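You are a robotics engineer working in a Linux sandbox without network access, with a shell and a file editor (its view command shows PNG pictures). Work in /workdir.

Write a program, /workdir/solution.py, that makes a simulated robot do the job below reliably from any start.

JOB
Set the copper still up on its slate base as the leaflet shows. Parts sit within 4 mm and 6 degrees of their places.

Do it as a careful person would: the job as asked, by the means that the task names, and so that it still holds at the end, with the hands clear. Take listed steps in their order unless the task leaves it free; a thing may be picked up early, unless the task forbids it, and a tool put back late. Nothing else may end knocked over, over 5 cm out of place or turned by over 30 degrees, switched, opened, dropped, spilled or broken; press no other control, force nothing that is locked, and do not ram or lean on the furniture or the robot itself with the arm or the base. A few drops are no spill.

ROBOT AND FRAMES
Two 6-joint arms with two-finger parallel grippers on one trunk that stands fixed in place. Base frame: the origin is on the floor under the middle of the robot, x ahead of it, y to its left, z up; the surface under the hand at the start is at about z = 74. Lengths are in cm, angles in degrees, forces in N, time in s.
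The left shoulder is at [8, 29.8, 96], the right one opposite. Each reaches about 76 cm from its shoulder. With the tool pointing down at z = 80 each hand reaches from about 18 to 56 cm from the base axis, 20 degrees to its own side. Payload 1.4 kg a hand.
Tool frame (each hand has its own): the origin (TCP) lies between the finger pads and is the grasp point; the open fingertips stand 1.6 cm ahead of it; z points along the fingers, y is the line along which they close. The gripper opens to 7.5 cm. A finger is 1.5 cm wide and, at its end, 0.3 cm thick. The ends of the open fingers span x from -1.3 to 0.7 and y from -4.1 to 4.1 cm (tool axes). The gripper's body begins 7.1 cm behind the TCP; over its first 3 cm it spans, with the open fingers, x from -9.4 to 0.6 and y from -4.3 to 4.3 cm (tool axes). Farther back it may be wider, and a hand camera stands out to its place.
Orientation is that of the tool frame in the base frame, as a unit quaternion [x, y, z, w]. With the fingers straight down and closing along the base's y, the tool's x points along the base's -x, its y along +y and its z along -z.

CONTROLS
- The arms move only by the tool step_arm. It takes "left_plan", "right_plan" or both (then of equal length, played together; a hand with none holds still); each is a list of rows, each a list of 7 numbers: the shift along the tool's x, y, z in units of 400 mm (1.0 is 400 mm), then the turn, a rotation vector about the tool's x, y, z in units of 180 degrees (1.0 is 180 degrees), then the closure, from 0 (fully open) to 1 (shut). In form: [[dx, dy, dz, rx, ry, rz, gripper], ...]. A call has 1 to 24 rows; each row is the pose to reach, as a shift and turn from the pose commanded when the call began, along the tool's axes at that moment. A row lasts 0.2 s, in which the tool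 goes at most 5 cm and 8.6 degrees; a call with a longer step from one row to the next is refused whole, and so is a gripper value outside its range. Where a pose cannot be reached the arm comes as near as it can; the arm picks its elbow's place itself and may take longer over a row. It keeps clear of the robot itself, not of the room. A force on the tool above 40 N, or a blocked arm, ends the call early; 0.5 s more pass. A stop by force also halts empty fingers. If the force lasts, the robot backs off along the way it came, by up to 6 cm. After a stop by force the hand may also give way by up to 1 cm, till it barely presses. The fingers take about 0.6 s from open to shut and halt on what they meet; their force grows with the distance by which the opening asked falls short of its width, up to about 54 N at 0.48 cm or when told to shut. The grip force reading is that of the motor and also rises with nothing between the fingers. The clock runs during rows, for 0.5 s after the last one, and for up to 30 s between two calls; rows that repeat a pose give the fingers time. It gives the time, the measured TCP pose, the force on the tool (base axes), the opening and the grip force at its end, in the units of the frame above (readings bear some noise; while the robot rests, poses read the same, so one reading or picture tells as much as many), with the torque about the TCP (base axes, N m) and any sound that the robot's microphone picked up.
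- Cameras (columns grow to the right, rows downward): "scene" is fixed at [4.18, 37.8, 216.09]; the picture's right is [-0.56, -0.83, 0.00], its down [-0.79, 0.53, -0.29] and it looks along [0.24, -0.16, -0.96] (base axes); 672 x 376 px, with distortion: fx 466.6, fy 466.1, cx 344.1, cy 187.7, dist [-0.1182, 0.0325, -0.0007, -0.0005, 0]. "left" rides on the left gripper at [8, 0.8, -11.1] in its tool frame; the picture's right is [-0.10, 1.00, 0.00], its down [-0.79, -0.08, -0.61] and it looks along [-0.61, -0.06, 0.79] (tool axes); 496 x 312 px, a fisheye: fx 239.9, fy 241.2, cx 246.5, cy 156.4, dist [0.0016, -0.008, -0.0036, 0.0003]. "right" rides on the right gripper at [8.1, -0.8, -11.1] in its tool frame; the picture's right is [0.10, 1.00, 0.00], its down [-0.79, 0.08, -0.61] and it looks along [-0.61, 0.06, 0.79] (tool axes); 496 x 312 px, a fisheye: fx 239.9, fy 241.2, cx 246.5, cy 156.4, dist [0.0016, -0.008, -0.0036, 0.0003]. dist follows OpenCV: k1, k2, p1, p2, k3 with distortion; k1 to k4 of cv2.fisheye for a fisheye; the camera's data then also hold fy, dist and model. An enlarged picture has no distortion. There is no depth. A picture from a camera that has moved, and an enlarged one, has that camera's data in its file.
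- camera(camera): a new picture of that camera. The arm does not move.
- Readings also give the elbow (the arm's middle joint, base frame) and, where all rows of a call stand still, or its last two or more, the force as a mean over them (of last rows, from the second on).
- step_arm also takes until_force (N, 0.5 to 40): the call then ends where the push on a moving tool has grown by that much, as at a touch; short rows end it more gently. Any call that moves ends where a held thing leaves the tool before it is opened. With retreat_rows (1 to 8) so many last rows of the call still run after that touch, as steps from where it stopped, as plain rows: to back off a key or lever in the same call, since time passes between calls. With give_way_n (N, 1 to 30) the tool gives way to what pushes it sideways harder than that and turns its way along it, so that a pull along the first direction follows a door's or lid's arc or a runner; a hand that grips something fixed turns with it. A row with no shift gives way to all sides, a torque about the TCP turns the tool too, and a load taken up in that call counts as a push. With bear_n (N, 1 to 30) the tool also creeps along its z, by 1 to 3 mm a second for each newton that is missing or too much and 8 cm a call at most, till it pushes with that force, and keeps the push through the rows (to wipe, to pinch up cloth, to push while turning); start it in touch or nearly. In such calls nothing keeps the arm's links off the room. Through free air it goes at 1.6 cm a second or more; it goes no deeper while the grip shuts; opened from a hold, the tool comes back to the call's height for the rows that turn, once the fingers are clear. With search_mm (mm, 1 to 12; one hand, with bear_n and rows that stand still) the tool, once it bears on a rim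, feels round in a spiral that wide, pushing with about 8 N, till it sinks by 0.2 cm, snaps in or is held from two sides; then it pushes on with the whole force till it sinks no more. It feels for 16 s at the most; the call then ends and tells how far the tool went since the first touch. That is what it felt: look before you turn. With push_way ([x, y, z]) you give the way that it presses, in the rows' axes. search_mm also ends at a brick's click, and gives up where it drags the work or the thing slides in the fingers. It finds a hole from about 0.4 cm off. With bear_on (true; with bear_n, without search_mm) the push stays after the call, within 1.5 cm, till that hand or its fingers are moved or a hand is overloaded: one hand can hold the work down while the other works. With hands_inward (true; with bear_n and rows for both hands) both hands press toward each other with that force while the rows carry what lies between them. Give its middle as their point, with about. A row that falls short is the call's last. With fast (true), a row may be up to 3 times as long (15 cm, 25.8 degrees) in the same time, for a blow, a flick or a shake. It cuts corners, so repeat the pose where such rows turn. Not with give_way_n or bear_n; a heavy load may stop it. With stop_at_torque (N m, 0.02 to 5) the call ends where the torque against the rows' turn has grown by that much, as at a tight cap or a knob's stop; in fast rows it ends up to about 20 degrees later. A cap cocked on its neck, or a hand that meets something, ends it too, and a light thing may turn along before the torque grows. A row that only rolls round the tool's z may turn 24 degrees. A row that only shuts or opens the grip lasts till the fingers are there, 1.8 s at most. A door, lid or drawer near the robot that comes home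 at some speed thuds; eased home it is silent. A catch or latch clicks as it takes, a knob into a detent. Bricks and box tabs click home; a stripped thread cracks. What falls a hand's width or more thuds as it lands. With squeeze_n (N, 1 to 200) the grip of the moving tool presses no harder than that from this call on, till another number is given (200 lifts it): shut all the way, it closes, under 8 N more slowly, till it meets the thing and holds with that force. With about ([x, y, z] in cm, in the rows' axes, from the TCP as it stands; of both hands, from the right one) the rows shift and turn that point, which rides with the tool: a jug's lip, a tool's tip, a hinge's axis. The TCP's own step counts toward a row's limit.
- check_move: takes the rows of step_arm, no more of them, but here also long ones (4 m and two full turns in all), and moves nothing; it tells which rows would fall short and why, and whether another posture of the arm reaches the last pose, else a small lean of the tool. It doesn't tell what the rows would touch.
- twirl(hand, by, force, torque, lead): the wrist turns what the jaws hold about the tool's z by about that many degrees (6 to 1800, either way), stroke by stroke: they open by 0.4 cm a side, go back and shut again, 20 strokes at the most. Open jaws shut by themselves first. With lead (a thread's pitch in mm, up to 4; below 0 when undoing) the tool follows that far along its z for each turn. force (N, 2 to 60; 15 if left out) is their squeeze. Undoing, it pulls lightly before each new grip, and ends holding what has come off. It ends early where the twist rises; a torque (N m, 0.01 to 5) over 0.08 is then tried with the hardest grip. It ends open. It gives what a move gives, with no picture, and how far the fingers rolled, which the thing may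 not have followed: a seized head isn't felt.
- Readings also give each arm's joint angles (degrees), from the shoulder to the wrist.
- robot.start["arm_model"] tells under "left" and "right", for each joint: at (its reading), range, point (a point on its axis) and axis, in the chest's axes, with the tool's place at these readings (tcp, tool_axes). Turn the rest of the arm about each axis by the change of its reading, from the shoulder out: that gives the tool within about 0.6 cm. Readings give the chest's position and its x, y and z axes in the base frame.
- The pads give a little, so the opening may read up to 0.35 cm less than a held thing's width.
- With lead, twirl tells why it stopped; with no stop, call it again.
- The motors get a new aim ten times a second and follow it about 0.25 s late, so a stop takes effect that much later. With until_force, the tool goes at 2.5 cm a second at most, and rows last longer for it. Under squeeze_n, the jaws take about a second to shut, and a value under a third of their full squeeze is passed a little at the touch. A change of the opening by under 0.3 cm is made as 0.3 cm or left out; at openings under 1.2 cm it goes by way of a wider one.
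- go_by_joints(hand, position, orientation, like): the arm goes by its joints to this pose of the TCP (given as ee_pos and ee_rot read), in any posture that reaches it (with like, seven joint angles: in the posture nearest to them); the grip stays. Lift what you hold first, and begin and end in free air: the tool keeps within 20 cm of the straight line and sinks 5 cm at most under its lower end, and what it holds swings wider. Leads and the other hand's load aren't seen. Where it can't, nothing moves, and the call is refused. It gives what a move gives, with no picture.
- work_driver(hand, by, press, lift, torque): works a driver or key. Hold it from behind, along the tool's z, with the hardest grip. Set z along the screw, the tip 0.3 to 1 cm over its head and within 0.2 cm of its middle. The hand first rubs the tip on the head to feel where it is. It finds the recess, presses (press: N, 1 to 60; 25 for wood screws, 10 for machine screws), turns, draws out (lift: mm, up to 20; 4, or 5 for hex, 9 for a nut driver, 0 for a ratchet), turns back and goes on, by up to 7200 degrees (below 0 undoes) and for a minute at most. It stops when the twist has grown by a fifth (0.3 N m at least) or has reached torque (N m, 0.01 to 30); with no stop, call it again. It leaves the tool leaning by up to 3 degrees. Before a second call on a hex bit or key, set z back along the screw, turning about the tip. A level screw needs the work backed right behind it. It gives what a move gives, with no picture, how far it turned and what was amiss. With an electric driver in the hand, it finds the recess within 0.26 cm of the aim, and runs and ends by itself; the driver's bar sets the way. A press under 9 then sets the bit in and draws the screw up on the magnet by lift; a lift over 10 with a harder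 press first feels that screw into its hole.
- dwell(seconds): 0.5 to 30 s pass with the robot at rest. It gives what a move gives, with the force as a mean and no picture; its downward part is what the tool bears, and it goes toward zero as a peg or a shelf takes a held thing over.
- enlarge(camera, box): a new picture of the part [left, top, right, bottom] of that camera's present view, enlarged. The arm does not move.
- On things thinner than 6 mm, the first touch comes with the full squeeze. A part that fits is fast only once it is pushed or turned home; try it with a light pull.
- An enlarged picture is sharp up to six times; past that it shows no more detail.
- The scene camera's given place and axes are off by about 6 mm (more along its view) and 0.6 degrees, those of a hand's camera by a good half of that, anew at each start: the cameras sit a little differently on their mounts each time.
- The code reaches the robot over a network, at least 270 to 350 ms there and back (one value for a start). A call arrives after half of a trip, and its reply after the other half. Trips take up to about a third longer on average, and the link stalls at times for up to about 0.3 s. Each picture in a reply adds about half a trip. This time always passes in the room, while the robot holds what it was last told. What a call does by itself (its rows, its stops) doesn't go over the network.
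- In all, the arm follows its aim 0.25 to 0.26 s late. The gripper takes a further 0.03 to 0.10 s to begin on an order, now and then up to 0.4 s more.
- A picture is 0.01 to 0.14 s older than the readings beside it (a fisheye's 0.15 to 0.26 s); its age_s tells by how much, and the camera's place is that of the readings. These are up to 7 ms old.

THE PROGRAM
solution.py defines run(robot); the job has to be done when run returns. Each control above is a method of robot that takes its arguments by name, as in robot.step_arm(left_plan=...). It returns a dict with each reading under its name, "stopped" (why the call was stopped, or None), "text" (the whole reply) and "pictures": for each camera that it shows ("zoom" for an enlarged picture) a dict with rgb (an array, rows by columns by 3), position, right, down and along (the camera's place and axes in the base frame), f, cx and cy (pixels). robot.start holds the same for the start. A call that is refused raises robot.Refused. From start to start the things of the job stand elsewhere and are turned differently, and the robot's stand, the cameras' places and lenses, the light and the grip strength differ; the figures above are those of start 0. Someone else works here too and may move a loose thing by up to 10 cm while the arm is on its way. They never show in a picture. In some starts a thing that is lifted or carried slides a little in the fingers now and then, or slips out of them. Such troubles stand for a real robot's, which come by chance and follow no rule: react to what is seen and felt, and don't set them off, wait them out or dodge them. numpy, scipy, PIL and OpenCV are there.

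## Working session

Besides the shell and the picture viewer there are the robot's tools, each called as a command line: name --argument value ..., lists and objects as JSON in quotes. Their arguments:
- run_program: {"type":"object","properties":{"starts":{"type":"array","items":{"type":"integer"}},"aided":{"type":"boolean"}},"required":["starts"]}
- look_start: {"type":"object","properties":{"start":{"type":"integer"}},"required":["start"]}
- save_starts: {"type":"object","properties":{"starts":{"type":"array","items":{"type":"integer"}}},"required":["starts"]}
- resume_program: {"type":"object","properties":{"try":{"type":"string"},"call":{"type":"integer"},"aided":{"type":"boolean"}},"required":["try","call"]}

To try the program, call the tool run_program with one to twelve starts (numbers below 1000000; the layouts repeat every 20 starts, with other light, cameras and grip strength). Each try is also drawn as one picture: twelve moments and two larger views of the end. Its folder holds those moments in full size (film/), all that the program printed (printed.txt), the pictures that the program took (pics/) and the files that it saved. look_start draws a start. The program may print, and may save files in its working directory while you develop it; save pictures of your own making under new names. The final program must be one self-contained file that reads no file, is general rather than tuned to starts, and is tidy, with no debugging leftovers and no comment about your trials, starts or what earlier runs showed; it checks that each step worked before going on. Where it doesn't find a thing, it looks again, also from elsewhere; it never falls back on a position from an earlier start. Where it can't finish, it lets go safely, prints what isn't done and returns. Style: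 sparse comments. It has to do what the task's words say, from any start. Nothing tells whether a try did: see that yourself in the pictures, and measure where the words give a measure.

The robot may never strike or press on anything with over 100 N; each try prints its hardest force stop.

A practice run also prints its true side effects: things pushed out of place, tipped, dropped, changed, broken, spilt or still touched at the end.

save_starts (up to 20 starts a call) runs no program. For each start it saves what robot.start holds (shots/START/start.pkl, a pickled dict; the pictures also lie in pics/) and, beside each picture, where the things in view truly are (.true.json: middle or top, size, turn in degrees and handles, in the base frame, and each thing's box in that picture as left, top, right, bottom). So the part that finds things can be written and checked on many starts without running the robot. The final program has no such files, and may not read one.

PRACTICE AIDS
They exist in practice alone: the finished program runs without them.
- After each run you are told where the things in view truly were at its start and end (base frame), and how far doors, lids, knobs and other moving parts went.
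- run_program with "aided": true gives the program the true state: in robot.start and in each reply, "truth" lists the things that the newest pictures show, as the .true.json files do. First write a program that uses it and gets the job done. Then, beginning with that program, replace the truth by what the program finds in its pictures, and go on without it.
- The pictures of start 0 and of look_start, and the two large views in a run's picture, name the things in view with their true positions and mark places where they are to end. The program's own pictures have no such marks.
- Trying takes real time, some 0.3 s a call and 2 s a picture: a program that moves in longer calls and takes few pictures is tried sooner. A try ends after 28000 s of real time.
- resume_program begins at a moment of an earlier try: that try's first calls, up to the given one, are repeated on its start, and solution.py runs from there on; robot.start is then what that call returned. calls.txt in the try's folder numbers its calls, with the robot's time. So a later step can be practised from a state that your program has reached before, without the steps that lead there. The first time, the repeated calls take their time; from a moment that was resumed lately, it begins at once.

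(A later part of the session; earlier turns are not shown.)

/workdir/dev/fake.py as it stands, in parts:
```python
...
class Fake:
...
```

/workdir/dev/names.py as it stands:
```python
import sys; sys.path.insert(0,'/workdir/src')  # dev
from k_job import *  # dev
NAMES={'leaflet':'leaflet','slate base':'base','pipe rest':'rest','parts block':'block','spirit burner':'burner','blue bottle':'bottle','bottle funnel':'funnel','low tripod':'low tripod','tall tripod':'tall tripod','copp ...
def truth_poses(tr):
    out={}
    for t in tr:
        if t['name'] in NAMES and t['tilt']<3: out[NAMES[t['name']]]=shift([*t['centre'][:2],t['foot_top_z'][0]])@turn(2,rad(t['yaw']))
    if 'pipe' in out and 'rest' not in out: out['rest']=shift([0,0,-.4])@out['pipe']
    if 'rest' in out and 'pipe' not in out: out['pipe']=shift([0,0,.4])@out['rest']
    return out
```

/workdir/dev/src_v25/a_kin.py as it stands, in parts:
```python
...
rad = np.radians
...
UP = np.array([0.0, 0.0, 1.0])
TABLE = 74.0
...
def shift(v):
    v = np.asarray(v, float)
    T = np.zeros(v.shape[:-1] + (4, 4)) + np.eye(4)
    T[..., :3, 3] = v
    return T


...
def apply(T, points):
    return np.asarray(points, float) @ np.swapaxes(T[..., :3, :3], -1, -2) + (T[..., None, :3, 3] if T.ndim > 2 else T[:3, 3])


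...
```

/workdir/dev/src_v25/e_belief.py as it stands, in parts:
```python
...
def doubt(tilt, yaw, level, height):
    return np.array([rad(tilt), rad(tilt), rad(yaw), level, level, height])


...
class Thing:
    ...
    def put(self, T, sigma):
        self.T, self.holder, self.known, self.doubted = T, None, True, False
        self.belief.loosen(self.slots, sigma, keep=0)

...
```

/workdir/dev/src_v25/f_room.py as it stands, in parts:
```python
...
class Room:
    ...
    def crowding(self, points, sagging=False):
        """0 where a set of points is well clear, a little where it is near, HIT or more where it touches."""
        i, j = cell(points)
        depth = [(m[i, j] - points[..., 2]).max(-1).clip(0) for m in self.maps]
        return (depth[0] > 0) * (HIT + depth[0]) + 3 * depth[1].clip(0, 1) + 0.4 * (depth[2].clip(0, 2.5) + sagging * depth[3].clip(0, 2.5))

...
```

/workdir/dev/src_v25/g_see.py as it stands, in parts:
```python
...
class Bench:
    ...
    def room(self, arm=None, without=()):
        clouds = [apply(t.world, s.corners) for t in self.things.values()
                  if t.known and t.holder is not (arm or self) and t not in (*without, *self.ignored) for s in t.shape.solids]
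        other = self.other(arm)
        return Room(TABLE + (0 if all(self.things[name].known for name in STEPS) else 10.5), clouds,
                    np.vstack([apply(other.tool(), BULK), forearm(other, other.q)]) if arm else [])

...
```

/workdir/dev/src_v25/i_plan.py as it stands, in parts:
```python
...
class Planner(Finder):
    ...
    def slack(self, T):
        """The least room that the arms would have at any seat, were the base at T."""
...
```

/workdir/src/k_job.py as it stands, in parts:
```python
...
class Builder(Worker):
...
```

run_program --starts '[120,121,122,123,124,125,126,127,128,129]' --aided false

```text
start 120: the program ran to its end; ended at 1095 s after 538 calls; force stops 0; side effects: none; picture: runs/025_start120/film.png
truly, at the start (base frame, cm): slate base middle [53.5, 6.7, 75.2], turned 143.0 degrees; spirit burner middle [33.3, 41.5, 75.8], turned -35.0 degrees; low tripod middle [45.6, 34.0, 76.7], turned 91.0 degrees; copper pot middle [48.3, 55.9, 77.3], turned -78.0 degrees; steam plate middle [64.3, 28.6, 75.3], turned -153.0 degrees; copper column middle [36.1, 52.7, 76.9], turned 178.0 degrees; lavender basket middle [54.5, 29.1, 76.2], turned 83.0 degrees; copper dome middle [35.8, 30.5, 76.9], turned 87.0 degrees; blue bottle middle [54.1, -13.7, 76.7], turned 143.0 degrees; bottle funnel middle [44.2, -22.4, 75.6], turned 10.0 degrees; tall tripod middle [32.8, -39.9, 78.9], turned 75.0 degrees; cooling bucket middle [51.6, -27.7, 77.5], turned 74.0 degrees; cooling coil middle [29.8, -10.6, 78.9], turned 115.0 degrees; swan-neck pipe middle [34.3, 10.6, 78.0], turned -97.0 degrees; dial thermometer middle [52.3, -38.7, 75.3], turned -81.0 degrees; parts block middle [34.0, -25.0, 75.0], turned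 -90.0 degrees
truly, at the end (base frame, cm): slate base middle [53.5, 6.7, 75.2], turned 143.0 degrees; spirit burner middle [58.8, 2.8, 77.6], turned -130.0 degrees; low tripod middle [58.8, 2.8, 78.5], turned 25.0 degrees; copper pot middle [58.8, 2.8, 83.8], turned -152.0 degrees; steam plate middle [58.9, 2.8, 87.1], turned -149.0 degrees; copper column middle [58.9, 2.8, 89.2], turned 104.0 degrees; copper dome middle [58.9, 2.9, 94.2], turned 123.0 degrees; blue bottle middle [48.3, 10.6, 78.5], turned -154.0 degrees; bottle funnel middle [48.3, 10.6, 81.8], turned 74.0 degrees; tall tripod middle [48.3, 10.5, 80.7], turned 144.0 degrees; cooling bucket middle [48.4, 10.6, 88.4], turned 148.0 degrees; cooling coil middle [48.4, 10.5, 88.9], turned 177.0 degrees; swan-neck pipe middle [53.6, 6.7, 96.4], turned 144.0 degrees; dial thermometer middle [58.8, 2.8, 99.9], turned -65.0 degrees; parts block middle [34.0, -25.0, 75.0], turned -90.0 degrees
The still is set up.

start 121: the program ran to its end; ended at 1100 s after 526 calls; force stops 0; side effects: none; picture: runs/025_start121/film.png
truly, at the start (base frame, cm): slate base middle [58.5, 4.8, 75.2], turned -93.0 degrees; spirit burner middle [30.5, 43.3, 75.8], turned 124.0 degrees; low tripod middle [41.3, 39.4, 76.7], turned 119.0 degrees; copper pot middle [62.6, 25.8, 77.3], turned -82.0 degrees; steam plate middle [26.3, 16.9, 75.3], turned 150.0 degrees; copper column middle [57.6, 41.2, 76.9], turned -91.0 degrees; lavender basket middle [29.4, -9.6, 76.2], turned 123.0 degrees; copper dome middle [50.3, 58.3, 76.9], turned 22.0 degrees; blue bottle middle [51.9, -42.4, 76.7], turned -110.0 degrees; bottle funnel middle [45.1, -6.6, 75.6], turned 84.0 degrees; tall tripod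 middle [54.0, -31.0, 78.9], turned -147.0 degrees; cooling bucket middle [54.5, -18.1, 77.5], turned -53.0 degrees; cooling coil middle [43.0, -32.7, 78.9], turned 68.0 degrees; swan-neck pipe middle [41.6, 7.3, 78.0], turned -105.0 degrees; dial thermometer middle [43.6, -13.2, 75.3], turned 155.0 degrees; parts block middle [34.0, -25.0, 75.0], turned -90.0 degrees
truly, at the end (base frame, cm): slate base middle [58.5, 4.8, 75.2], turned -93.0 degrees; spirit burner middle [58.8, 11.2, 77.6], turned 1.0 degrees; low tripod middle [58.7, 11.3, 78.5], turned 148.0 degrees; copper pot middle [58.8, 11.3, 83.8], turned -94.0 degrees; steam plate middle [58.8, 11.3, 87.1], turned -132.0 degrees; copper column middle [58.9, 11.2, 89.2], turned -122.0 degrees; lavender basket middle [58.9, 11.3, 91.1], turned -159.0 degrees; copper dome middle [58.8, 11.3, 94.2], turned -20.0 degrees; blue bottle middle [58.2, -1.7, 78.5], turned -93.0 degrees; bottle funnel middle [58.2, -1.8, 81.8], turned 40.0 degrees; tall tripod middle [58.1, -1.7, 80.7], turned -92.0 degrees; cooling bucket middle [58.2, -1.7, 88.4], turned -7.0 degrees; cooling coil middle [58.2, -1.6, 88.9], turned 153.0 degrees; swan-neck pipe middle [58.6, 4.9, 96.4], turned -93.0 degrees; dial thermometer middle [58.9, 11.3, 99.9], turned -170.0 degrees; parts block middle [34.0, -25.0, 75.0], turned -90.0 degrees
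The still is set up.

start 122: the program ran to its end; ended at 1168 s after 537 calls; force stops 0; side effects: none; picture: runs/025_start122/film.png
truly, at the start (base frame, cm): slate base middle [51.0, -6.7, 75.2], turned -92.0 degrees; spirit burner middle [31.1, 13.2, 75.8], turned 5.0 degrees; low tripod middle [34.2, 21.4, 76.7], turned -125.0 degrees; copper pot middle [42.3, 34.8, 77.3], turned 122.0 degrees; steam plate middle [46.2, 18.8, 75.3], turned -44.0 degrees; copper column middle [62.6, 28.3, 76.9], turned -56.0 degrees; lavender basket middle [53.6, 32.3, 76.2], turned 41.0 degrees; copper dome middle [28.4, 37.5, 76.9], turned 90.0 degrees; blue bottle middle [40.8, -6.1, 76.7], turned 152.0 degrees; bottle funnel middle [49.4, -48.0, 75.6], turned -174.0 degrees; tall tripod middle [46.0, -34.2, 78.9], turned 113.0 degrees; cooling bucket middle [61.7, -38.5, 77.5], turned -34.0 degrees; cooling coil middle [67.8, -14.0, 78.9], turned -67.0 degrees; swan-neck pipe middle [32.6, -3.0, 78.0], turned -91.0 degrees; dial thermometer middle [55.7, -25.6, 75.3], turned 30.0 degrees; parts block middle [34.0, -30.0, 75.0], turned -90.0 degrees
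truly, at the end (base frame, cm): slate base middle [51.0, -6.7, 75.2], turned -92.0 degrees; spirit burner middle [51.1, -0.3, 77.6], turned -47.0 degrees; low tripod middle [51.1, -0.3, 78.5], turned 149.0 degrees; copper pot middle [51.2, -0.3, 83.8], turned 31.0 degrees; steam plate middle [51.1, -0.3, 87.1], turned -116.0 degrees; copper column middle [51.1, -0.3, 89.2], turned -86.0 degrees; lavender basket middle [51.0, -0.3, 91.1], turned -39.0 degrees; copper dome middle [51.1, -0.3, 94.2], turned -31.0 degrees; blue bottle middle [50.7, -13.2, 78.5], turned 140.0 degrees; bottle funnel middle [50.7, -13.2, 81.8], turned -107.0 degrees; tall tripod middle [50.7, -13.2, 80.7], turned 149.0 degrees; cooling bucket middle [50.7, -13.3, 88.4], turned -6.0 degrees; cooling coil middle [50.7, -13.3, 88.9], turned -121.0 degrees; swan-neck pipe middle [50.9, -6.8, 96.4], turned -92.0 degrees; dial thermometer middle [51.0, -0.4, 99.9], turned 16.0 degrees; parts block middle [34.0, -30.0, 75.0], turned -90.0 degrees
The still is set up.

start 123: the program ran to its end; ended at 1063 s after 502 calls; force stops 0; side effects: none; picture: runs/025_start123/film.png
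truly, at the start (base frame, cm): slate base middle [47.7, -7.2, 75.2], turned 171.0 degrees; spirit burner middle [29.1, 34.4, 75.8], turned 1.0 degrees; low tripod middle [49.8, 12.8, 76.7], turned 39.0 degrees; copper pot middle [52.2, 38.4, 77.3], turned -167.0 degrees; steam plate middle [23.6, 16.0, 75.3], turned 31.0 degrees; copper column middle [35.3, 43.4, 76.9], turned -112.0 degrees; lavender basket middle [33.6, 12.1, 76.2], turned 38.0 degrees; copper dome middle [38.9, 28.0, 76.9], turned -81.0 degrees; blue bottle middle [58.8, -20.3, 76.7], turned 118.0 degrees; bottle funnel middle [60.9, -27.7, 75.6], turned 86.0 degrees; tall tripod middle [42.7, -29.1, 78.9], turned -22.0 degrees; cooling bucket middle [55.1, -40.1, 77.5], turned -80.0 degrees; cooling coil middle [44.0, -40.0, 78.9], turned -97.0 degrees; swan-neck pipe middle [27.7, -18.2, 78.0], turned -103.0 degrees; dial thermometer middle [40.7, -50.5, 75.3], turned -165.0 degrees; parts block middle [29.0, -40.0, 75.0], turned -90.0 degrees
truly, at the end (base frame, cm): slate base middle [47.7, -7.2, 75.2], turned 171.0 degrees; spirit burner middle [54.1, -8.3, 77.6], turned -118.0 degrees; low tripod middle [54.1, -8.3, 78.5], turned 52.0 degrees; copper pot middle [54.1, -8.3, 83.8], turned 144.0 degrees; steam plate middle [54.2, -8.3, 87.1], turned -8.0 degrees; copper column middle [54.1, -8.4, 89.2], turned 129.0 degrees; lavender basket middle [54.0, -8.4, 91.1], turned 19.0 degrees; copper dome middle [54.2, -8.4, 94.2], turned -120.0 degrees; blue bottle middle [41.3, -6.1, 78.5], turned -172.0 degrees; bottle funnel middle [41.3, -6.1, 81.8], turned 116.0 degrees; tall tripod middle [41.3, -6.2, 80.7], turned 51.0 degrees; cooling bucket middle [41.4, -6.2, 88.4], turned -20.0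 degrees; cooling coil middle [41.4, -6.2, 88.9], turned -5.0 degrees; swan-neck pipe middle [47.8, -7.3, 96.4], turned 170.0 degrees; dial thermometer middle [54.3, -8.4, 99.9], turned -165.0 degrees; parts block middle [29.0, -40.0, 75.0], turned -90.0 degrees
The still is set up.

start 124: the program ran to its end; ended at 1267 s after 628 calls; force stops 0; side effects: none; picture: runs/025_start124/film.png
truly, at the start (base frame, cm): slate base middle [59.5, 15.3, 75.2], turned -7.0 degrees; spirit burner middle [31.9, 17.3, 75.8], turned -142.0 degrees; low tripod middle [63.7, 44.5, 76.7], turned -28.0 degrees; copper pot middle [37.5, 32.3, 77.3], turned -142.0 degrees; steam plate middle [38.8, 43.9, 75.3], turned 11.0 degrees; copper column middle [40.4, 56.1, 76.9], turned -102.0 degrees; lavender basket middle [48.7, 27.8, 76.2], turned -84.0 degrees; copper dome middle [67.3, 61.4, 76.9], turned 101.0 degrees; blue bottle middle [60.2, 2.0, 76.7], turned 96.0 degrees; bottle funnel middle [48.4, 1.5, 75.6], turned -105.0 degrees; tall tripod middle [73.0, -30.7, 78.9], turned -118.0 degrees; cooling bucket middle [48.0, -22.2, 77.5], turned -125.0 degrees; cooling coil middle [33.5, -5.3, 78.9], turned -1.0 degrees; swan-neck pipe middle [39.5, 15.9, 78.0], turned -96.0 degrees; dial thermometer middle [47.4, -36.8, 75.3], turned -42.0 degrees; pipe rest middle [39.5, 15.9, 76.3], turned -96.0 degrees
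truly, at the end (base frame, cm): slate base middle [59.5, 15.3, 75.2], turned -7.0 degrees; spirit burner middle [53.2, 16.1, 77.6], turned -179.0 degrees; low tripod middle [53.0, 16.1, 78.5], turned -8.0 degrees; copper pot middle [53.0, 16.1, 83.8], turned 131.0 degrees; steam plate middle [52.9, 16.1, 87.1], turned -60.0 degrees; copper column middle [53.0, 16.1, 89.2], turned 168.0 degrees; lavender basket middle [53.1, 16.2, 91.1], turned -33.0 degrees; copper dome middle [53.0, 16.0, 94.2], turned 74.0 degrees; blue bottle middle [66.0, 14.4, 78.5], turned 99.0 degrees; bottle funnel middle [66.0, 14.4, 81.8], turned -112.0 degrees; tall tripod middle [66.0, 14.4, 80.7], turned -127.0 degrees; cooling bucket middle [66.0, 14.4, 88.4], turned 123.0 degrees; cooling coil middle [66.0, 14.5, 88.9], turned 70.0 degrees; swan-neck pipe middle [59.5, 15.3, 96.4], turned -7.0 degrees; dial thermometer middle [53.1, 16.1, 99.9], turned -27.0 degrees
The still is set up.

start 125: the program ran to its end; ended at 1126 s after 550 calls; force stops 0; side effects: none; picture: runs/025_start125/film.png
truly, at the start (base frame, cm): slate base middle [63.7, 7.9, 75.2], turned -100.0 degrees; spirit burner middle [66.1, 29.7, 75.8], turned -2.0 degrees; low tripod middle [54.3, 54.6, 76.7], turned 114.0 degrees; copper pot middle [40.2, 41.4, 77.3], turned -22.0 degrees; steam plate middle [53.5, 28.6, 75.3], turned 29.0 degrees; copper column middle [39.9, 15.8, 76.9], turned 49.0 degrees; lavender basket middle [50.1, 15.9, 76.2], turned -38.0 degrees; copper dome middle [67.5, 39.8, 76.9], turned -40.0 degrees; blue bottle middle [62.3, -29.1, 76.7], turned 15.0 degrees; bottle funnel middle [34.4, 6.0, 75.6], turned -153.0 degrees; tall tripod middle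 [55.2, -35.0, 78.9], turned -12.0 degrees; cooling bucket middle [56.6, -44.7, 77.5], turned -43.0 degrees; cooling coil middle [46.3, -31.9, 78.9], turned -103.0 degrees; swan-neck pipe middle [44.3, -2.5, 78.0], turned -77.0 degrees; dial thermometer middle [45.2, -23.5, 75.3], turned 169.0 degrees; parts block middle [39.0, -25.0, 75.0], turned -90.0 degrees
truly, at the end (base frame, cm): slate base middle [63.7, 7.9, 75.2], turned -100.0 degrees; spirit burner middle [64.8, 14.3, 77.6], turned -15.0 degrees; low tripod middle [64.8, 14.4, 78.5], turned 21.0 degrees; copper pot middle [64.8, 14.4, 83.8], turned -113.0 degrees; steam plate middle [64.7, 14.4, 87.1], turned 39.0 degrees; copper column middle [64.9, 14.3, 89.2], turned -1.0 degrees; lavender basket middle [64.9, 14.4, 91.1], turned -7.0 degrees; copper dome middle [64.9, 14.3, 94.2], turned -60.0 degrees; blue bottle middle [62.7, 1.5, 78.5], turned 114.0 degrees; bottle funnel middle [62.6, 1.5, 81.8], turned 167.0 degrees; tall tripod middle [62.7, 1.5, 80.7], turned 21.0 degrees; cooling bucket middle [62.8, 1.6, 88.4], turned -13.0 degrees; cooling coil middle [62.9, 1.6, 88.9], turned -108.0 degrees; swan-neck pipe middle [63.9, 8.0, 96.4], turned -99.0 degrees; dial thermometer middle [65.0, 14.5, 99.9], turned -162.0 degrees; parts block middle [39.0, -25.0, 75.0], turned -90.0 degrees
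The still is set up.

start 126: the program ran to its end; ended at 1425 s after 691 calls; force stops 0; side effects: none; picture: runs/025_start126/film.png
truly, at the start (base frame, cm): slate base middle [66.7, -12.9, 75.2], turned 161.0 degrees; spirit burner middle [63.1, 5.2, 75.8], turned 14.0 degrees; low tripod middle [58.4, 40.3, 76.7], turned -126.0 degrees; copper pot middle [63.8, 24.0, 77.3], turned 79.0 degrees; steam plate middle [46.4, 42.1, 75.3], turned 50.0 degrees; copper column middle [50.7, 27.5, 76.9], turned -98.0 degrees; lavender basket middle [55.3, 12.2, 76.2], turned 110.0 degrees; copper dome middle [33.5, 26.4, 76.9], turned -124.0 degrees; blue bottle middle [32.4, -47.7, 76.7], turned -160.0 degrees; bottle funnel middle [39.3, -48.9, 75.6], turned 74.0 degrees; tall tripod middle [65.0, -41.4, 78.9], turned 104.0 degrees; cooling bucket middle [55.4, -31.6, 77.5], turned 1.0 degrees; cooling coil middle [44.5, -41.3, 78.9], turned -126.0 degrees; swan-neck pipe middle [35.9, -7.7, 78.0], turned -99.0 degrees; dial thermometer middle [43.1, -9.2, 75.3], turned 155.0 degrees; parts block middle [39.0, -35.0, 75.0], turned -90.0 degrees
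truly, at the end (base frame, cm): slate base middle [66.7, -12.9, 75.2], turned 161.0 degrees; spirit burner middle [72.9, -15.0, 77.6], turned -5.0 degrees; low tripod middle [72.8, -15.0, 78.5], turned 161.0 degrees; copper pot middle [72.8, -15.0, 83.8], turned -20.0 degrees; steam plate middle [72.9, -15.0, 87.1], turned 11.0 degrees; copper column middle [72.8, -15.1, 89.2], turned -136.0 degrees; lavender basket middle [72.9, -15.2, 91.1], turned 112.0 degrees; copper dome middle [72.9, -15.2, 94.2], turned -163.0 degrees; blue bottle middle [60.6, -10.8, 78.5], turned -39.0 degrees; bottle funnel middle [60.6, -10.8, 81.8], turned 59.0 degrees; tall tripod middle [60.6, -10.8, 80.7], turned 162.0 degrees; cooling bucket middle [60.7, -10.8, 88.4], turned 53.0 degrees; cooling coil middle [60.7, -10.7, 88.9], turned -36.0 degrees; swan-neck pipe middle [66.8, -13.0, 96.4], turned 160.0 degrees; dial thermometer middle [72.9, -15.2, 99.9], turned -105.0 degrees; parts block middle [39.0, -35.0, 75.0], turned -90.0 degrees
The still is set up.

start 127: the program ran to its end; ended at 1078 s after 513 calls; force stops 0; side effects: none; picture: runs/025_start127/film.png
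truly, at the start (base frame, cm): slate base middle [52.9, 2.6, 75.2], turned -71.0 degrees; spirit burner middle [40.4, 31.3, 75.8], turned 110.0 degrees; low tripod middle [57.3, 54.3, 76.7], turned -23.0 degrees; copper pot middle [63.5, 31.7, 77.3], turned 121.0 degrees; steam plate middle [47.9, 27.9, 75.3], turned 84.0 degrees; copper column middle [32.1, 40.1, 76.9], turned 52.0 degrees; lavender basket middle [34.4, 20.5, 76.2], turned -87.0 degrees; copper dome middle [42.3, 42.8, 76.9], turned -158.0 degrees; blue bottle middle [29.4, -11.9, 76.7], turned -73.0 degrees; bottle funnel middle [42.3, -15.8, 75.6], turned -118.0 degrees; tall tripod middle [52.5, -26.2, 78.9], turned 123.0 degrees; cooling bucket middle [69.8, -21.4, 77.5], turned 44.0 degrees; cooling coil middle [36.7, -42.3, 78.9], turned 166.0 degrees; swan-neck pipe middle [34.5, 1.4, 78.0], turned -86.0 degrees; dial thermometer middle [70.1, -11.4, 75.3], turned 114.0 degrees; parts block middle [34.0, -25.0, 75.0], turned -90.0 degrees
truly, at the end (base frame, cm): slate base middle [52.9, 2.6, 75.2], turned -71.0 degrees; spirit burner middle [50.9, 8.7, 77.6], turned 60.0 degrees; low tripod middle [50.8, 8.7, 78.5], turned -71.0 degrees; copper pot middle [50.8, 8.7, 83.8], turned 102.0 degrees; copper column middle [50.9, 8.7, 89.2], turned -65.0 degrees; lavender basket middle [50.9, 8.7, 91.1], turned -17.0 degrees; copper dome middle [50.9, 8.7, 94.2], turned -157.0 degrees; blue bottle middle [55.0, -3.6, 78.5], turned -153.0 degrees; bottle funnel middle [55.0, -3.7, 81.8], turned -67.0 degrees; tall tripod middle [55.0, -3.6, 80.7], turned 170.0 degrees; cooling bucket middle [55.0, -3.6, 88.4], turned 64.0 degrees; cooling coil middle [55.0, -3.6, 88.9], turned 158.0 degrees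; swan-neck pipe middle [53.0, 2.6, 96.4], turned -72.0 degrees; dial thermometer middle [51.0, 8.8, 99.9], turned 134.0 degrees; parts block middle [34.0, -25.0, 75.0], turned -90.0 degrees
The still is set up.

start 128: the program ran to its end; ended at 1119 s after 534 calls; force stops 0; side effects: none; picture: runs/025_start128/film.png
truly, at the start (base frame, cm): slate base middle [70.5, -1.3, 75.2], turned -17.0 degrees; spirit burner middle [45.1, -5.3, 75.8], turned -90.0 degrees; low tripod middle [34.4, 33.1, 76.7], turned 9.0 degrees; copper pot middle [43.7, 15.9, 77.3], turned -9.0 degrees; steam plate middle [47.7, 49.3, 75.3], turned -48.0 degrees; copper column middle [61.0, 20.2, 76.9], turned -38.0 degrees; lavender basket middle [56.6, 40.2, 76.2], turned 111.0 degrees; copper dome middle [38.3, 44.5, 76.9], turned -135.0 degrees; blue bottle middle [45.1, 3.7, 76.7], turned -177.0 degrees; bottle funnel middle [41.9, -35.1, 75.6], turned 138.0 degrees; tall tripod middle [52.0, -17.3, 78.9], turned 8.0 degrees; cooling bucket middle [67.2, -25.4, 77.5], turned 55.0 degrees; cooling coil middle [58.5, -28.8, 78.9], turned 95.0 degrees; swan-neck pipe middle [34.0, 3.7, 78.0], turned -92.0 degrees; dial thermometer middle [27.3, -14.9, 75.3], turned -98.0 degrees; parts block middle [34.0, -25.0, 75.0], turned -90.0 degrees
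truly, at the end (base frame, cm): slate base middle [65.4, -3.9, 75.2], turned -13.0 degrees; spirit burner middle [59.1, -2.6, 77.6], turned -124.0 degrees; low tripod middle [59.0, -2.5, 78.5], turned -12.0 degrees; copper pot middle [59.0, -2.6, 83.8], turned -53.0 degrees; steam plate middle [58.9, -2.6, 87.1], turned -22.0 degrees; copper column middle [59.0, -2.5, 89.2], turned -42.0 degrees; lavender basket middle [59.1, -2.5, 91.1], turned 47.0 degrees; copper dome middle [59.1, -2.5, 94.2], turned -139.0 degrees; blue bottle middle [71.7, -5.4, 78.5], turned 139.0 degrees; bottle funnel middle [71.7, -5.4, 81.8], turned 122.0 degrees; tall tripod middle [71.7, -5.4, 80.7], turned -12.0 degrees; cooling bucket middle [71.8, -5.4, 88.4], turned 145.0 degrees; cooling coil middle [71.8, -5.4, 88.9], turned 83.0 degrees; swan-neck pipe middle [65.4, -3.9, 96.4], turned -13.0 degrees; dial thermometer middle [59.0, -2.5, 99.9], turned -162.0 degrees; parts block middle [34.0, -25.0, 75.0], turned -90.0 degrees
The still is set up.

start 129: the program ran to its end; ended at 1069 s after 496 calls; force stops 0; side effects: none; picture: runs/025_start129/film.png
truly, at the start (base frame, cm): slate base middle [43.2, -1.3, 75.2], turned -81.0 degrees; spirit burner middle [26.4, 36.2, 75.8], turned 86.0 degrees; low tripod middle [56.3, 38.8, 76.7], turned -82.0 degrees; copper pot middle [51.3, 20.2, 77.3], turned -169.0 degrees; steam plate middle [58.1, 30.9, 75.3], turned 8.0 degrees; copper column middle [35.1, 19.2, 76.9], turned 136.0 degrees; lavender basket middle [47.7, 47.2, 76.2], turned 25.0 degrees; copper dome middle [36.3, 31.9, 76.9], turned 7.0 degrees; blue bottle middle [40.1, -33.3, 76.7], turned 97.0 degrees; bottle funnel middle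 [30.3, -44.5, 75.6], turned 133.0 degrees; tall tripod middle [64.4, -21.9, 78.9], turned 73.0 degrees; cooling bucket middle [41.6, -22.1, 77.5], turned -153.0 degrees; cooling coil middle [29.2, -11.1, 78.9], turned -29.0 degrees; swan-neck pipe middle [30.4, 3.0, 78.0], turned -89.0 degrees; dial thermometer middle [52.5, -47.0, 75.3], turned -178.0 degrees; pipe rest middle [30.4, 3.0, 76.3], turned -89.0 degrees
truly, at the end (base frame, cm): slate base middle [43.2, -1.3, 75.2], turned -81.0 degrees; spirit burner middle [42.1, 5.0, 77.6], turned -96.0 degrees; low tripod middle [42.1, 5.1, 78.5], turned -81.0 degrees; copper pot middle [42.1, 5.1, 83.8], turned 150.0 degrees; steam plate middle [42.1, 5.0, 87.1], turned -43.0 degrees; copper column middle [42.2, 5.1, 89.2], turned 135.0 degrees; lavender basket middle [42.2, 5.1, 91.1], turned -16.0 degrees; copper dome middle [42.2, 5.0, 94.2], turned 37.0 degrees; blue bottle middle [44.3, -7.7, 78.5], turned 115.0 degrees; bottle funnel middle [44.3, -7.7, 81.8], turned -119.0 degrees; tall tripod middle [44.2, -7.7, 80.7], turned 39.0 degrees; cooling bucket middle [44.2, -7.7, 88.4], turned 164.0 degrees; cooling coil middle [44.3, -7.8, 88.9], turned -125.0 degrees; swan-neck pipe middle [43.3, -1.4, 96.4], turned -81.0 degrees; dial thermometer middle [42.3, 5.0, 99.9], turned -130.0 degrees; parts block middle [29.0, -30.0, 75.0], turned -90.0 degrees
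The still is set up.
```

View /workdir/runs/025_start128/film.png

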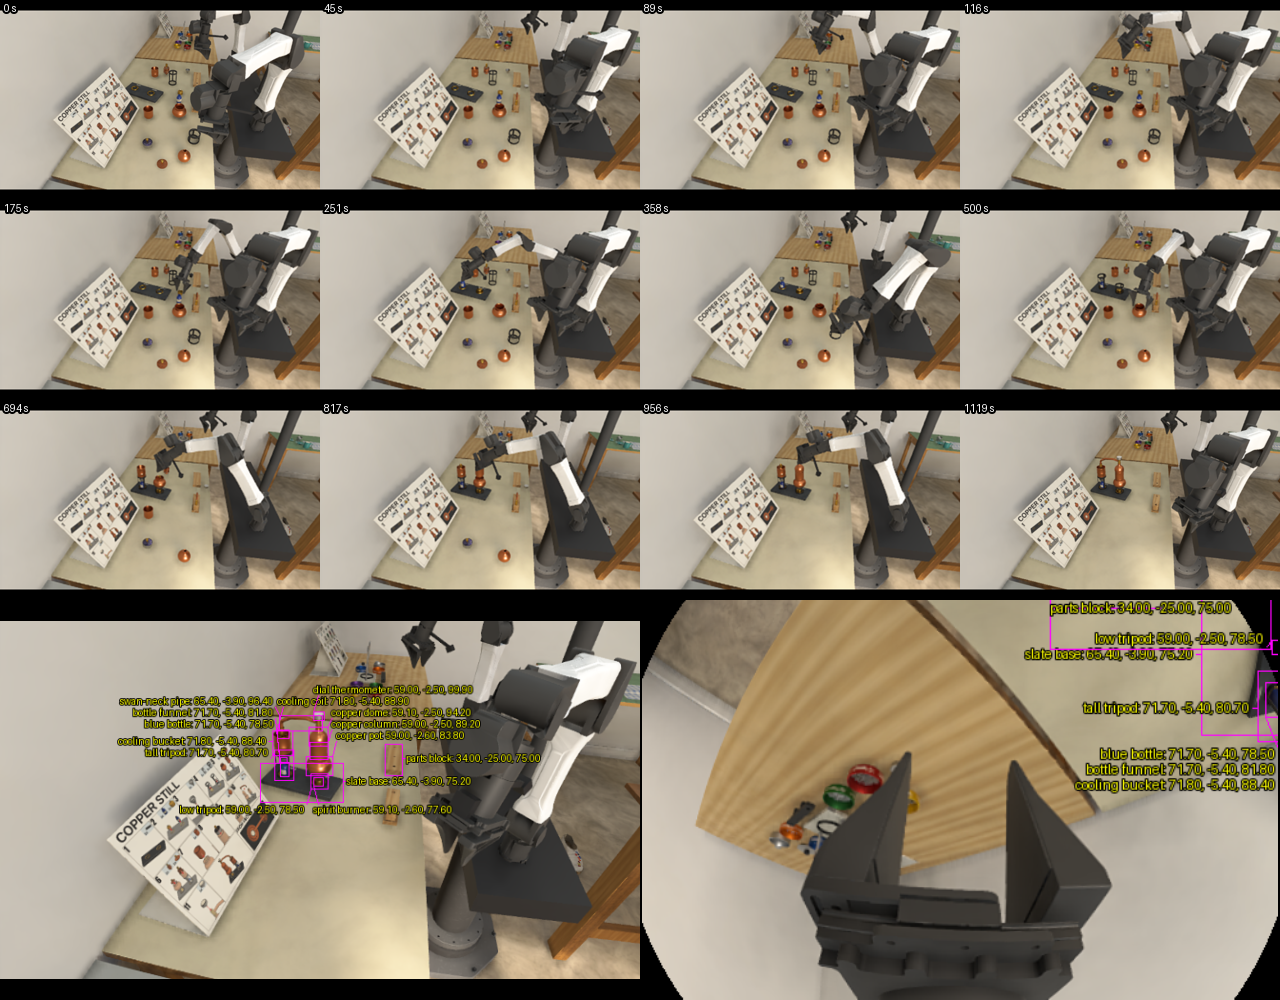

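```bash
cd /workdir/dev; cat fk8.py; sed -n 1,200p fake.py 2>/dev/null | head -60; ls
```

```text
# dry run with perception patched to the truth
from fake import *
import time,os
def dry(k):
    r=Fake(k); TR=truth_poses(r.start['truth']); out=[]
    if k%20==11:
        TR['coil']=shift([46.5,-10.2,76.34])@turn(2,rad(8))@turn(1,rad(90)); TR['block']=shift([40.9,-15.5,74])@turn(2,rad(-82))
    HOOK[:]=[lambda k,*a: out.append(f'{k} '+' '.join(x if isinstance(x,str) else f'{x:.1f}' for x in a if isinstance(x,(str,float)))) if k in('slack','blocker','trouble','pull') else None]
    def identify(s,arm,pic,things,spots=()):
        s.colours(arm,pic)
        for t in things:
            if not t.known and t.name=='thermometer' and norm(t.T[:3,3])>0: TR[t.name]=shift([*t.T[:2,3],74])@spin_of(s.arms[1].tool()@FLIP)@shift([0,0,0])@resting(t.name,46)[int(os.environ.get('H',0))]
            if not t.known and t.name in TR and s.shown(arm,pic,t,inv(arm.camera())@TR[t.name])>.8: t.put(TR[t.name],doubt(.1,.5,.03,.02))
    Finder.identify=identify; Bench.see=lambda s,a,p,t,keen=True:True; Bench.gauge=lambda s,a:True
    g=Arm.grip
    def grip(s,w,squeeze=25.):
        g(s,w,squeeze)
        if w==0: s.width=cur[0]-.1
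    tk=Worker.take; cur=[0]
    def take(s,arm,part,site,G,w): cur[0]=w; out.append(part.name[:5]+arm.name[0].upper()); tk(s,arm,part,site,G,w)
    Arm.grip=grip; Worker.take=take
    lo=Worker.look_on
    def look_on(s,arm,site): lo(s,arm,site); o=s.other(arm); out.append(f'[{int(o.onlooking)} {angle(site.world[:3,3]-o.camera()[:3,3],site.world[:3,0]):.0f} {norm(site.world[:3,3]-o.camera()[:3,3]):.0f}]')
    Worker.look_on=look_on; t=time.time()
    try: run(r)
    finally: Arm.grip=g; Worker.take=tk; Worker.look_on=lo; print(k,set(SHAPES)-set(TR),f'{time.time()-t:.0f}s',r.n,r.np,f'{r.t:.0f}',' '.join(out),flush=True)
for k in sys.argv[1:]: dry(int(k))
# kinematic stand-in for the robot: no pictures
from names import *
import pickle
class Fake:
    Refused=ValueError
    def __init__(s,k):
        s.start=pickle.load(open(f'/workdir/shots/{k}/start.pkl','rb')); s.r={k:v for k,v in s.start.items() if k!='pictures'}; s.t=0; s.n=0; s.np=0
        s.T={h:pose(Rotation.from_quat(s.r[h+'_ee_rot']).as_matrix(),s.r[h+'_ee_pos']) for h in SIDE}
        s.mount={h:inv(s.T[h])@camera_pose(s.start['pictures'][h]) for h in SIDE}
        import json,glob
        tr={}
        for f in glob.glob(f'/workdir/shots/{k}/pics/*.true.json'):
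            j=json.load(open(f)); j=j if isinstance(j,list) else j['things']
            for t in j: tr[t['name']]=t
        s.start['truth']=list(tr.values())
    def step_arm(s,**k):
        for h in SIDE:
            if h+'_plan' not in k: continue
            rows=np.array(k[h+'_plan']); assert 1<=len(rows)<=24
            P=nudge(np.eye(4),np.hstack([rows[:,3:6]*np.pi,rows[:,:3]*40])); d=gap(np.concatenate([[np.eye(4)],P[:-1]]),P)
            assert norm(d[:,3:],axis=1).max()<5 and norm(d[:,:3],axis=1).max()<rad(8.6),d
            q,sl=ik(SIDE[h],s.T[h]@P); assert (sl>0).all() and (q>Q_LO-.01).all() and (q<Q_HI+.01).all(),(np.degrees(q),sl)
            s.T[h]=s.T[h]@P[-1]; s.r[h+'_ee_pos']=s.T[h][:3,3]; s.r[h+'_ee_rot']=Rotation.from_matrix(s.T[h][:3,:3]).as_quat(); s.r[h+'_width']=7.5*(1-rows[-1,6]); s.t+=.2*len(rows)+.8; s.n+=1
        return dict(s.r,stopped=None,text='')
    def enlarge(s,camera,box):
        C=s.T[camera]@s.mount[camera]; s.np+=1
        return dict(pictures=dict(zoom=dict(rgb=np.zeros((496,496,3),'u1'),position=C[:3,3],right=C[:3,0],down=C[:3,1],along=C[:3,2],f=400,cx=248,cy=248)),truth=s.start['truth'])
a.png
an1.py
an2.py
an3.py
at.py
b.png
b1.pkl
b1.py
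b2.py
b3.py
bl.py
bl2.py
build.sh
c.png
c1.py
cl.py
col.py
cov.py
dry.sh
ds.py
ds2.py
ds3.py
dv.py
e1.py
e10.py
e2.py
e3.py
e4.py
e5.py
e6.py
e7.py
e8.py
e9.py
f1.pkl
f1.py
f2.py
f3.py
fake.py
fc.py
fd1.py
fd2.py
fd3.py
final_v25.py
fing.py
fk7.py
fk8.py
fl2.py
flips.py
fs.py
geo.py
h1.py
h2.py
id.py
jt.py
k1.py
k2.py
k3.pkl
k3.py
kin.py
km.py
leaf.png
leaf.py
leaflets.pkl
lf.py
lfs.py
lft.py
lg.py
mv.py
mvd.py
names.py
ops.py
ov.py
ov0.png
ov1.png
ov2.png
ov3.png
p1.py
p2.py
pl.py
pl2.py
pl3.py
plot.py
pp.py
r13.py
r_new.pkl
r_old.pkl
reach.py
rec.py
rect.py
refilter.py
refine.py
reg.py
regs.py
replay.py
rt.py
scale.py
shapes0.py
sheet.py
slide.py
slips.py
src_v14
src_v16
src_v17
src_v18
src_v20
src_v21
src_v23
src_v24
src_v25
sub.py
sum.sh
sup.py
sv.py
t.py
tr.py
vis.py
wa.py
why.py
x0.py
yaw.py
yaws.py
```

```bash
cd /workdir/dev; cat > sl.py <<'E'
from fake import *
for k in (8,6,15,5,4):
    r=Fake(k); TR=truth_poses(r.start['truth']); b=Builder(r)
    for n,T in TR.items(): b.things[n].put(T,doubt(.1,.5,.03,.02))
    T0=TR['base']; room=b.room(None,(b.things['base'],))
    print(k,T0[:3,3].round(1),round(b.slack(T0),1))
    for h in (140,160,180,200,220,240):
        o=[]
        for L in (1.5,3,4,4.5,6,7.5):
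            T=shift([L*np.cos(rad(h)),L*np.sin(rad(h)),0])@T0
            c=room.crowding(apply(shift(2.4 * UP) @ T, b.things['base'].shape.skin) * [1, 1, 0] + (TABLE + 2.4) * UP)
            o.append(f'{b.slack(T):5.1f}{"*" if c>1 else " "}')
        print('  ',h,*o)
E
python3 sl.py; grep -h -E "slack|pull" ../runs/02[34]_start1*/log.txt | cut -c1-60 | tr '\n' ';' | cut -c1-1500
```

```text
8 [70.5 -1.3 74. ] -23.9
   140 -18.0  -12.4  -12.2  -12.2    2.3   13.7 
   160 -14.8  -12.2   -0.8    3.0   11.7   20.2 
   180 -12.6   -6.4    6.0    9.7   20.8   31.8 
   200 -12.2   -0.7    8.1   12.1   24.0   36.0 
   220 -12.6   -6.1    6.1    9.8   20.9   32.0 
   240 -14.7  -12.2   -0.3    3.2   12.0   21.0 
6 [ 66.7 -12.9  74. ] 14.4
   140  21.4   28.1   32.5   34.6   40.7   44.6 
   160  24.2   33.9   40.1   42.1   47.6   52.6 
   180  25.9   37.3   42.9   45.1   51.4   57.1 
   200  26.1   37.8   43.3   45.6   51.9   57.7 
   220  24.9   35.3   41.2   43.3   49.1   54.4 
   240  22.4   30.1   35.2   37.7   43.0   47.1 
15 [66.6 -0.9 74. ] 10.3
   140  15.9   21.3   24.8   26.5   31.6   41.9 
   160  19.2   28.0   33.8   36.7   43.1   47.9 
   180  21.4   32.5   39.8   42.1   48.5   54.2 
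   200  22.2   34.2   41.3   43.7   50.4   56.5*
   220  21.6   32.9   40.1   42.4   48.9*  54.7*
   240  19.5   28.6   34.7   37.6*  43.8*  48.9*
5 [63.7  7.9 74. ] 58.2
   140  63.2   66.8   67.4   68.2   71.8*  71.7*
   160  63.6   66.7   67.6   68.6   71.3*  71.7*
   180  63.4   66.5   67.5   67.6   70.4*  71.3*
   200  62.3   65.9   66.3   65.9   68.8*  70.7*
   220  60.7   64.2   66.3   66.3   68.4   70.1 
   240  58.7   61.0   61.8   62.1   63.1   63.8 
4 [59.5 15.3 74. ] 63.7
   140  66.7   67.9*  66.2*  65.0*  62.3*  61.3*
   160  66.4   67.3   64.6   64.1*  62.6*  59.5*
   180  66.2   67.5   65.1   64.2*  62.7*  63.1*
   200  66.5   67.2   67.6   66.6   64.3*  66.1*
   220  66.0   66.1   66.9   67.3   66.6*  67.5*
   240  65.2   65.6   66.3   66.5   66.7*  67.2*
     slack 67.58;     slack 68.33;     slack 70.00;     slack 72.01;     slack 61.56;     slack 53.59;     slack 23.17;     slack 71.76;     slack -23.18;     pull 7.47;     pull 2.32;     pull 0.36;     slack 72.53;     slack -21.76;     pull 5.98;     pull 1.79;     pull 0.20;     slack 69.71;     slack 64.90;     slack 67.10;     slack 38.15;     slack 51.23;     slack 8.11;     pull 2.94;     pull 2.09;     pull 0.13;     slack 69.14;     slack 70.25;     slack 59.24;     slack 62.42;
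```

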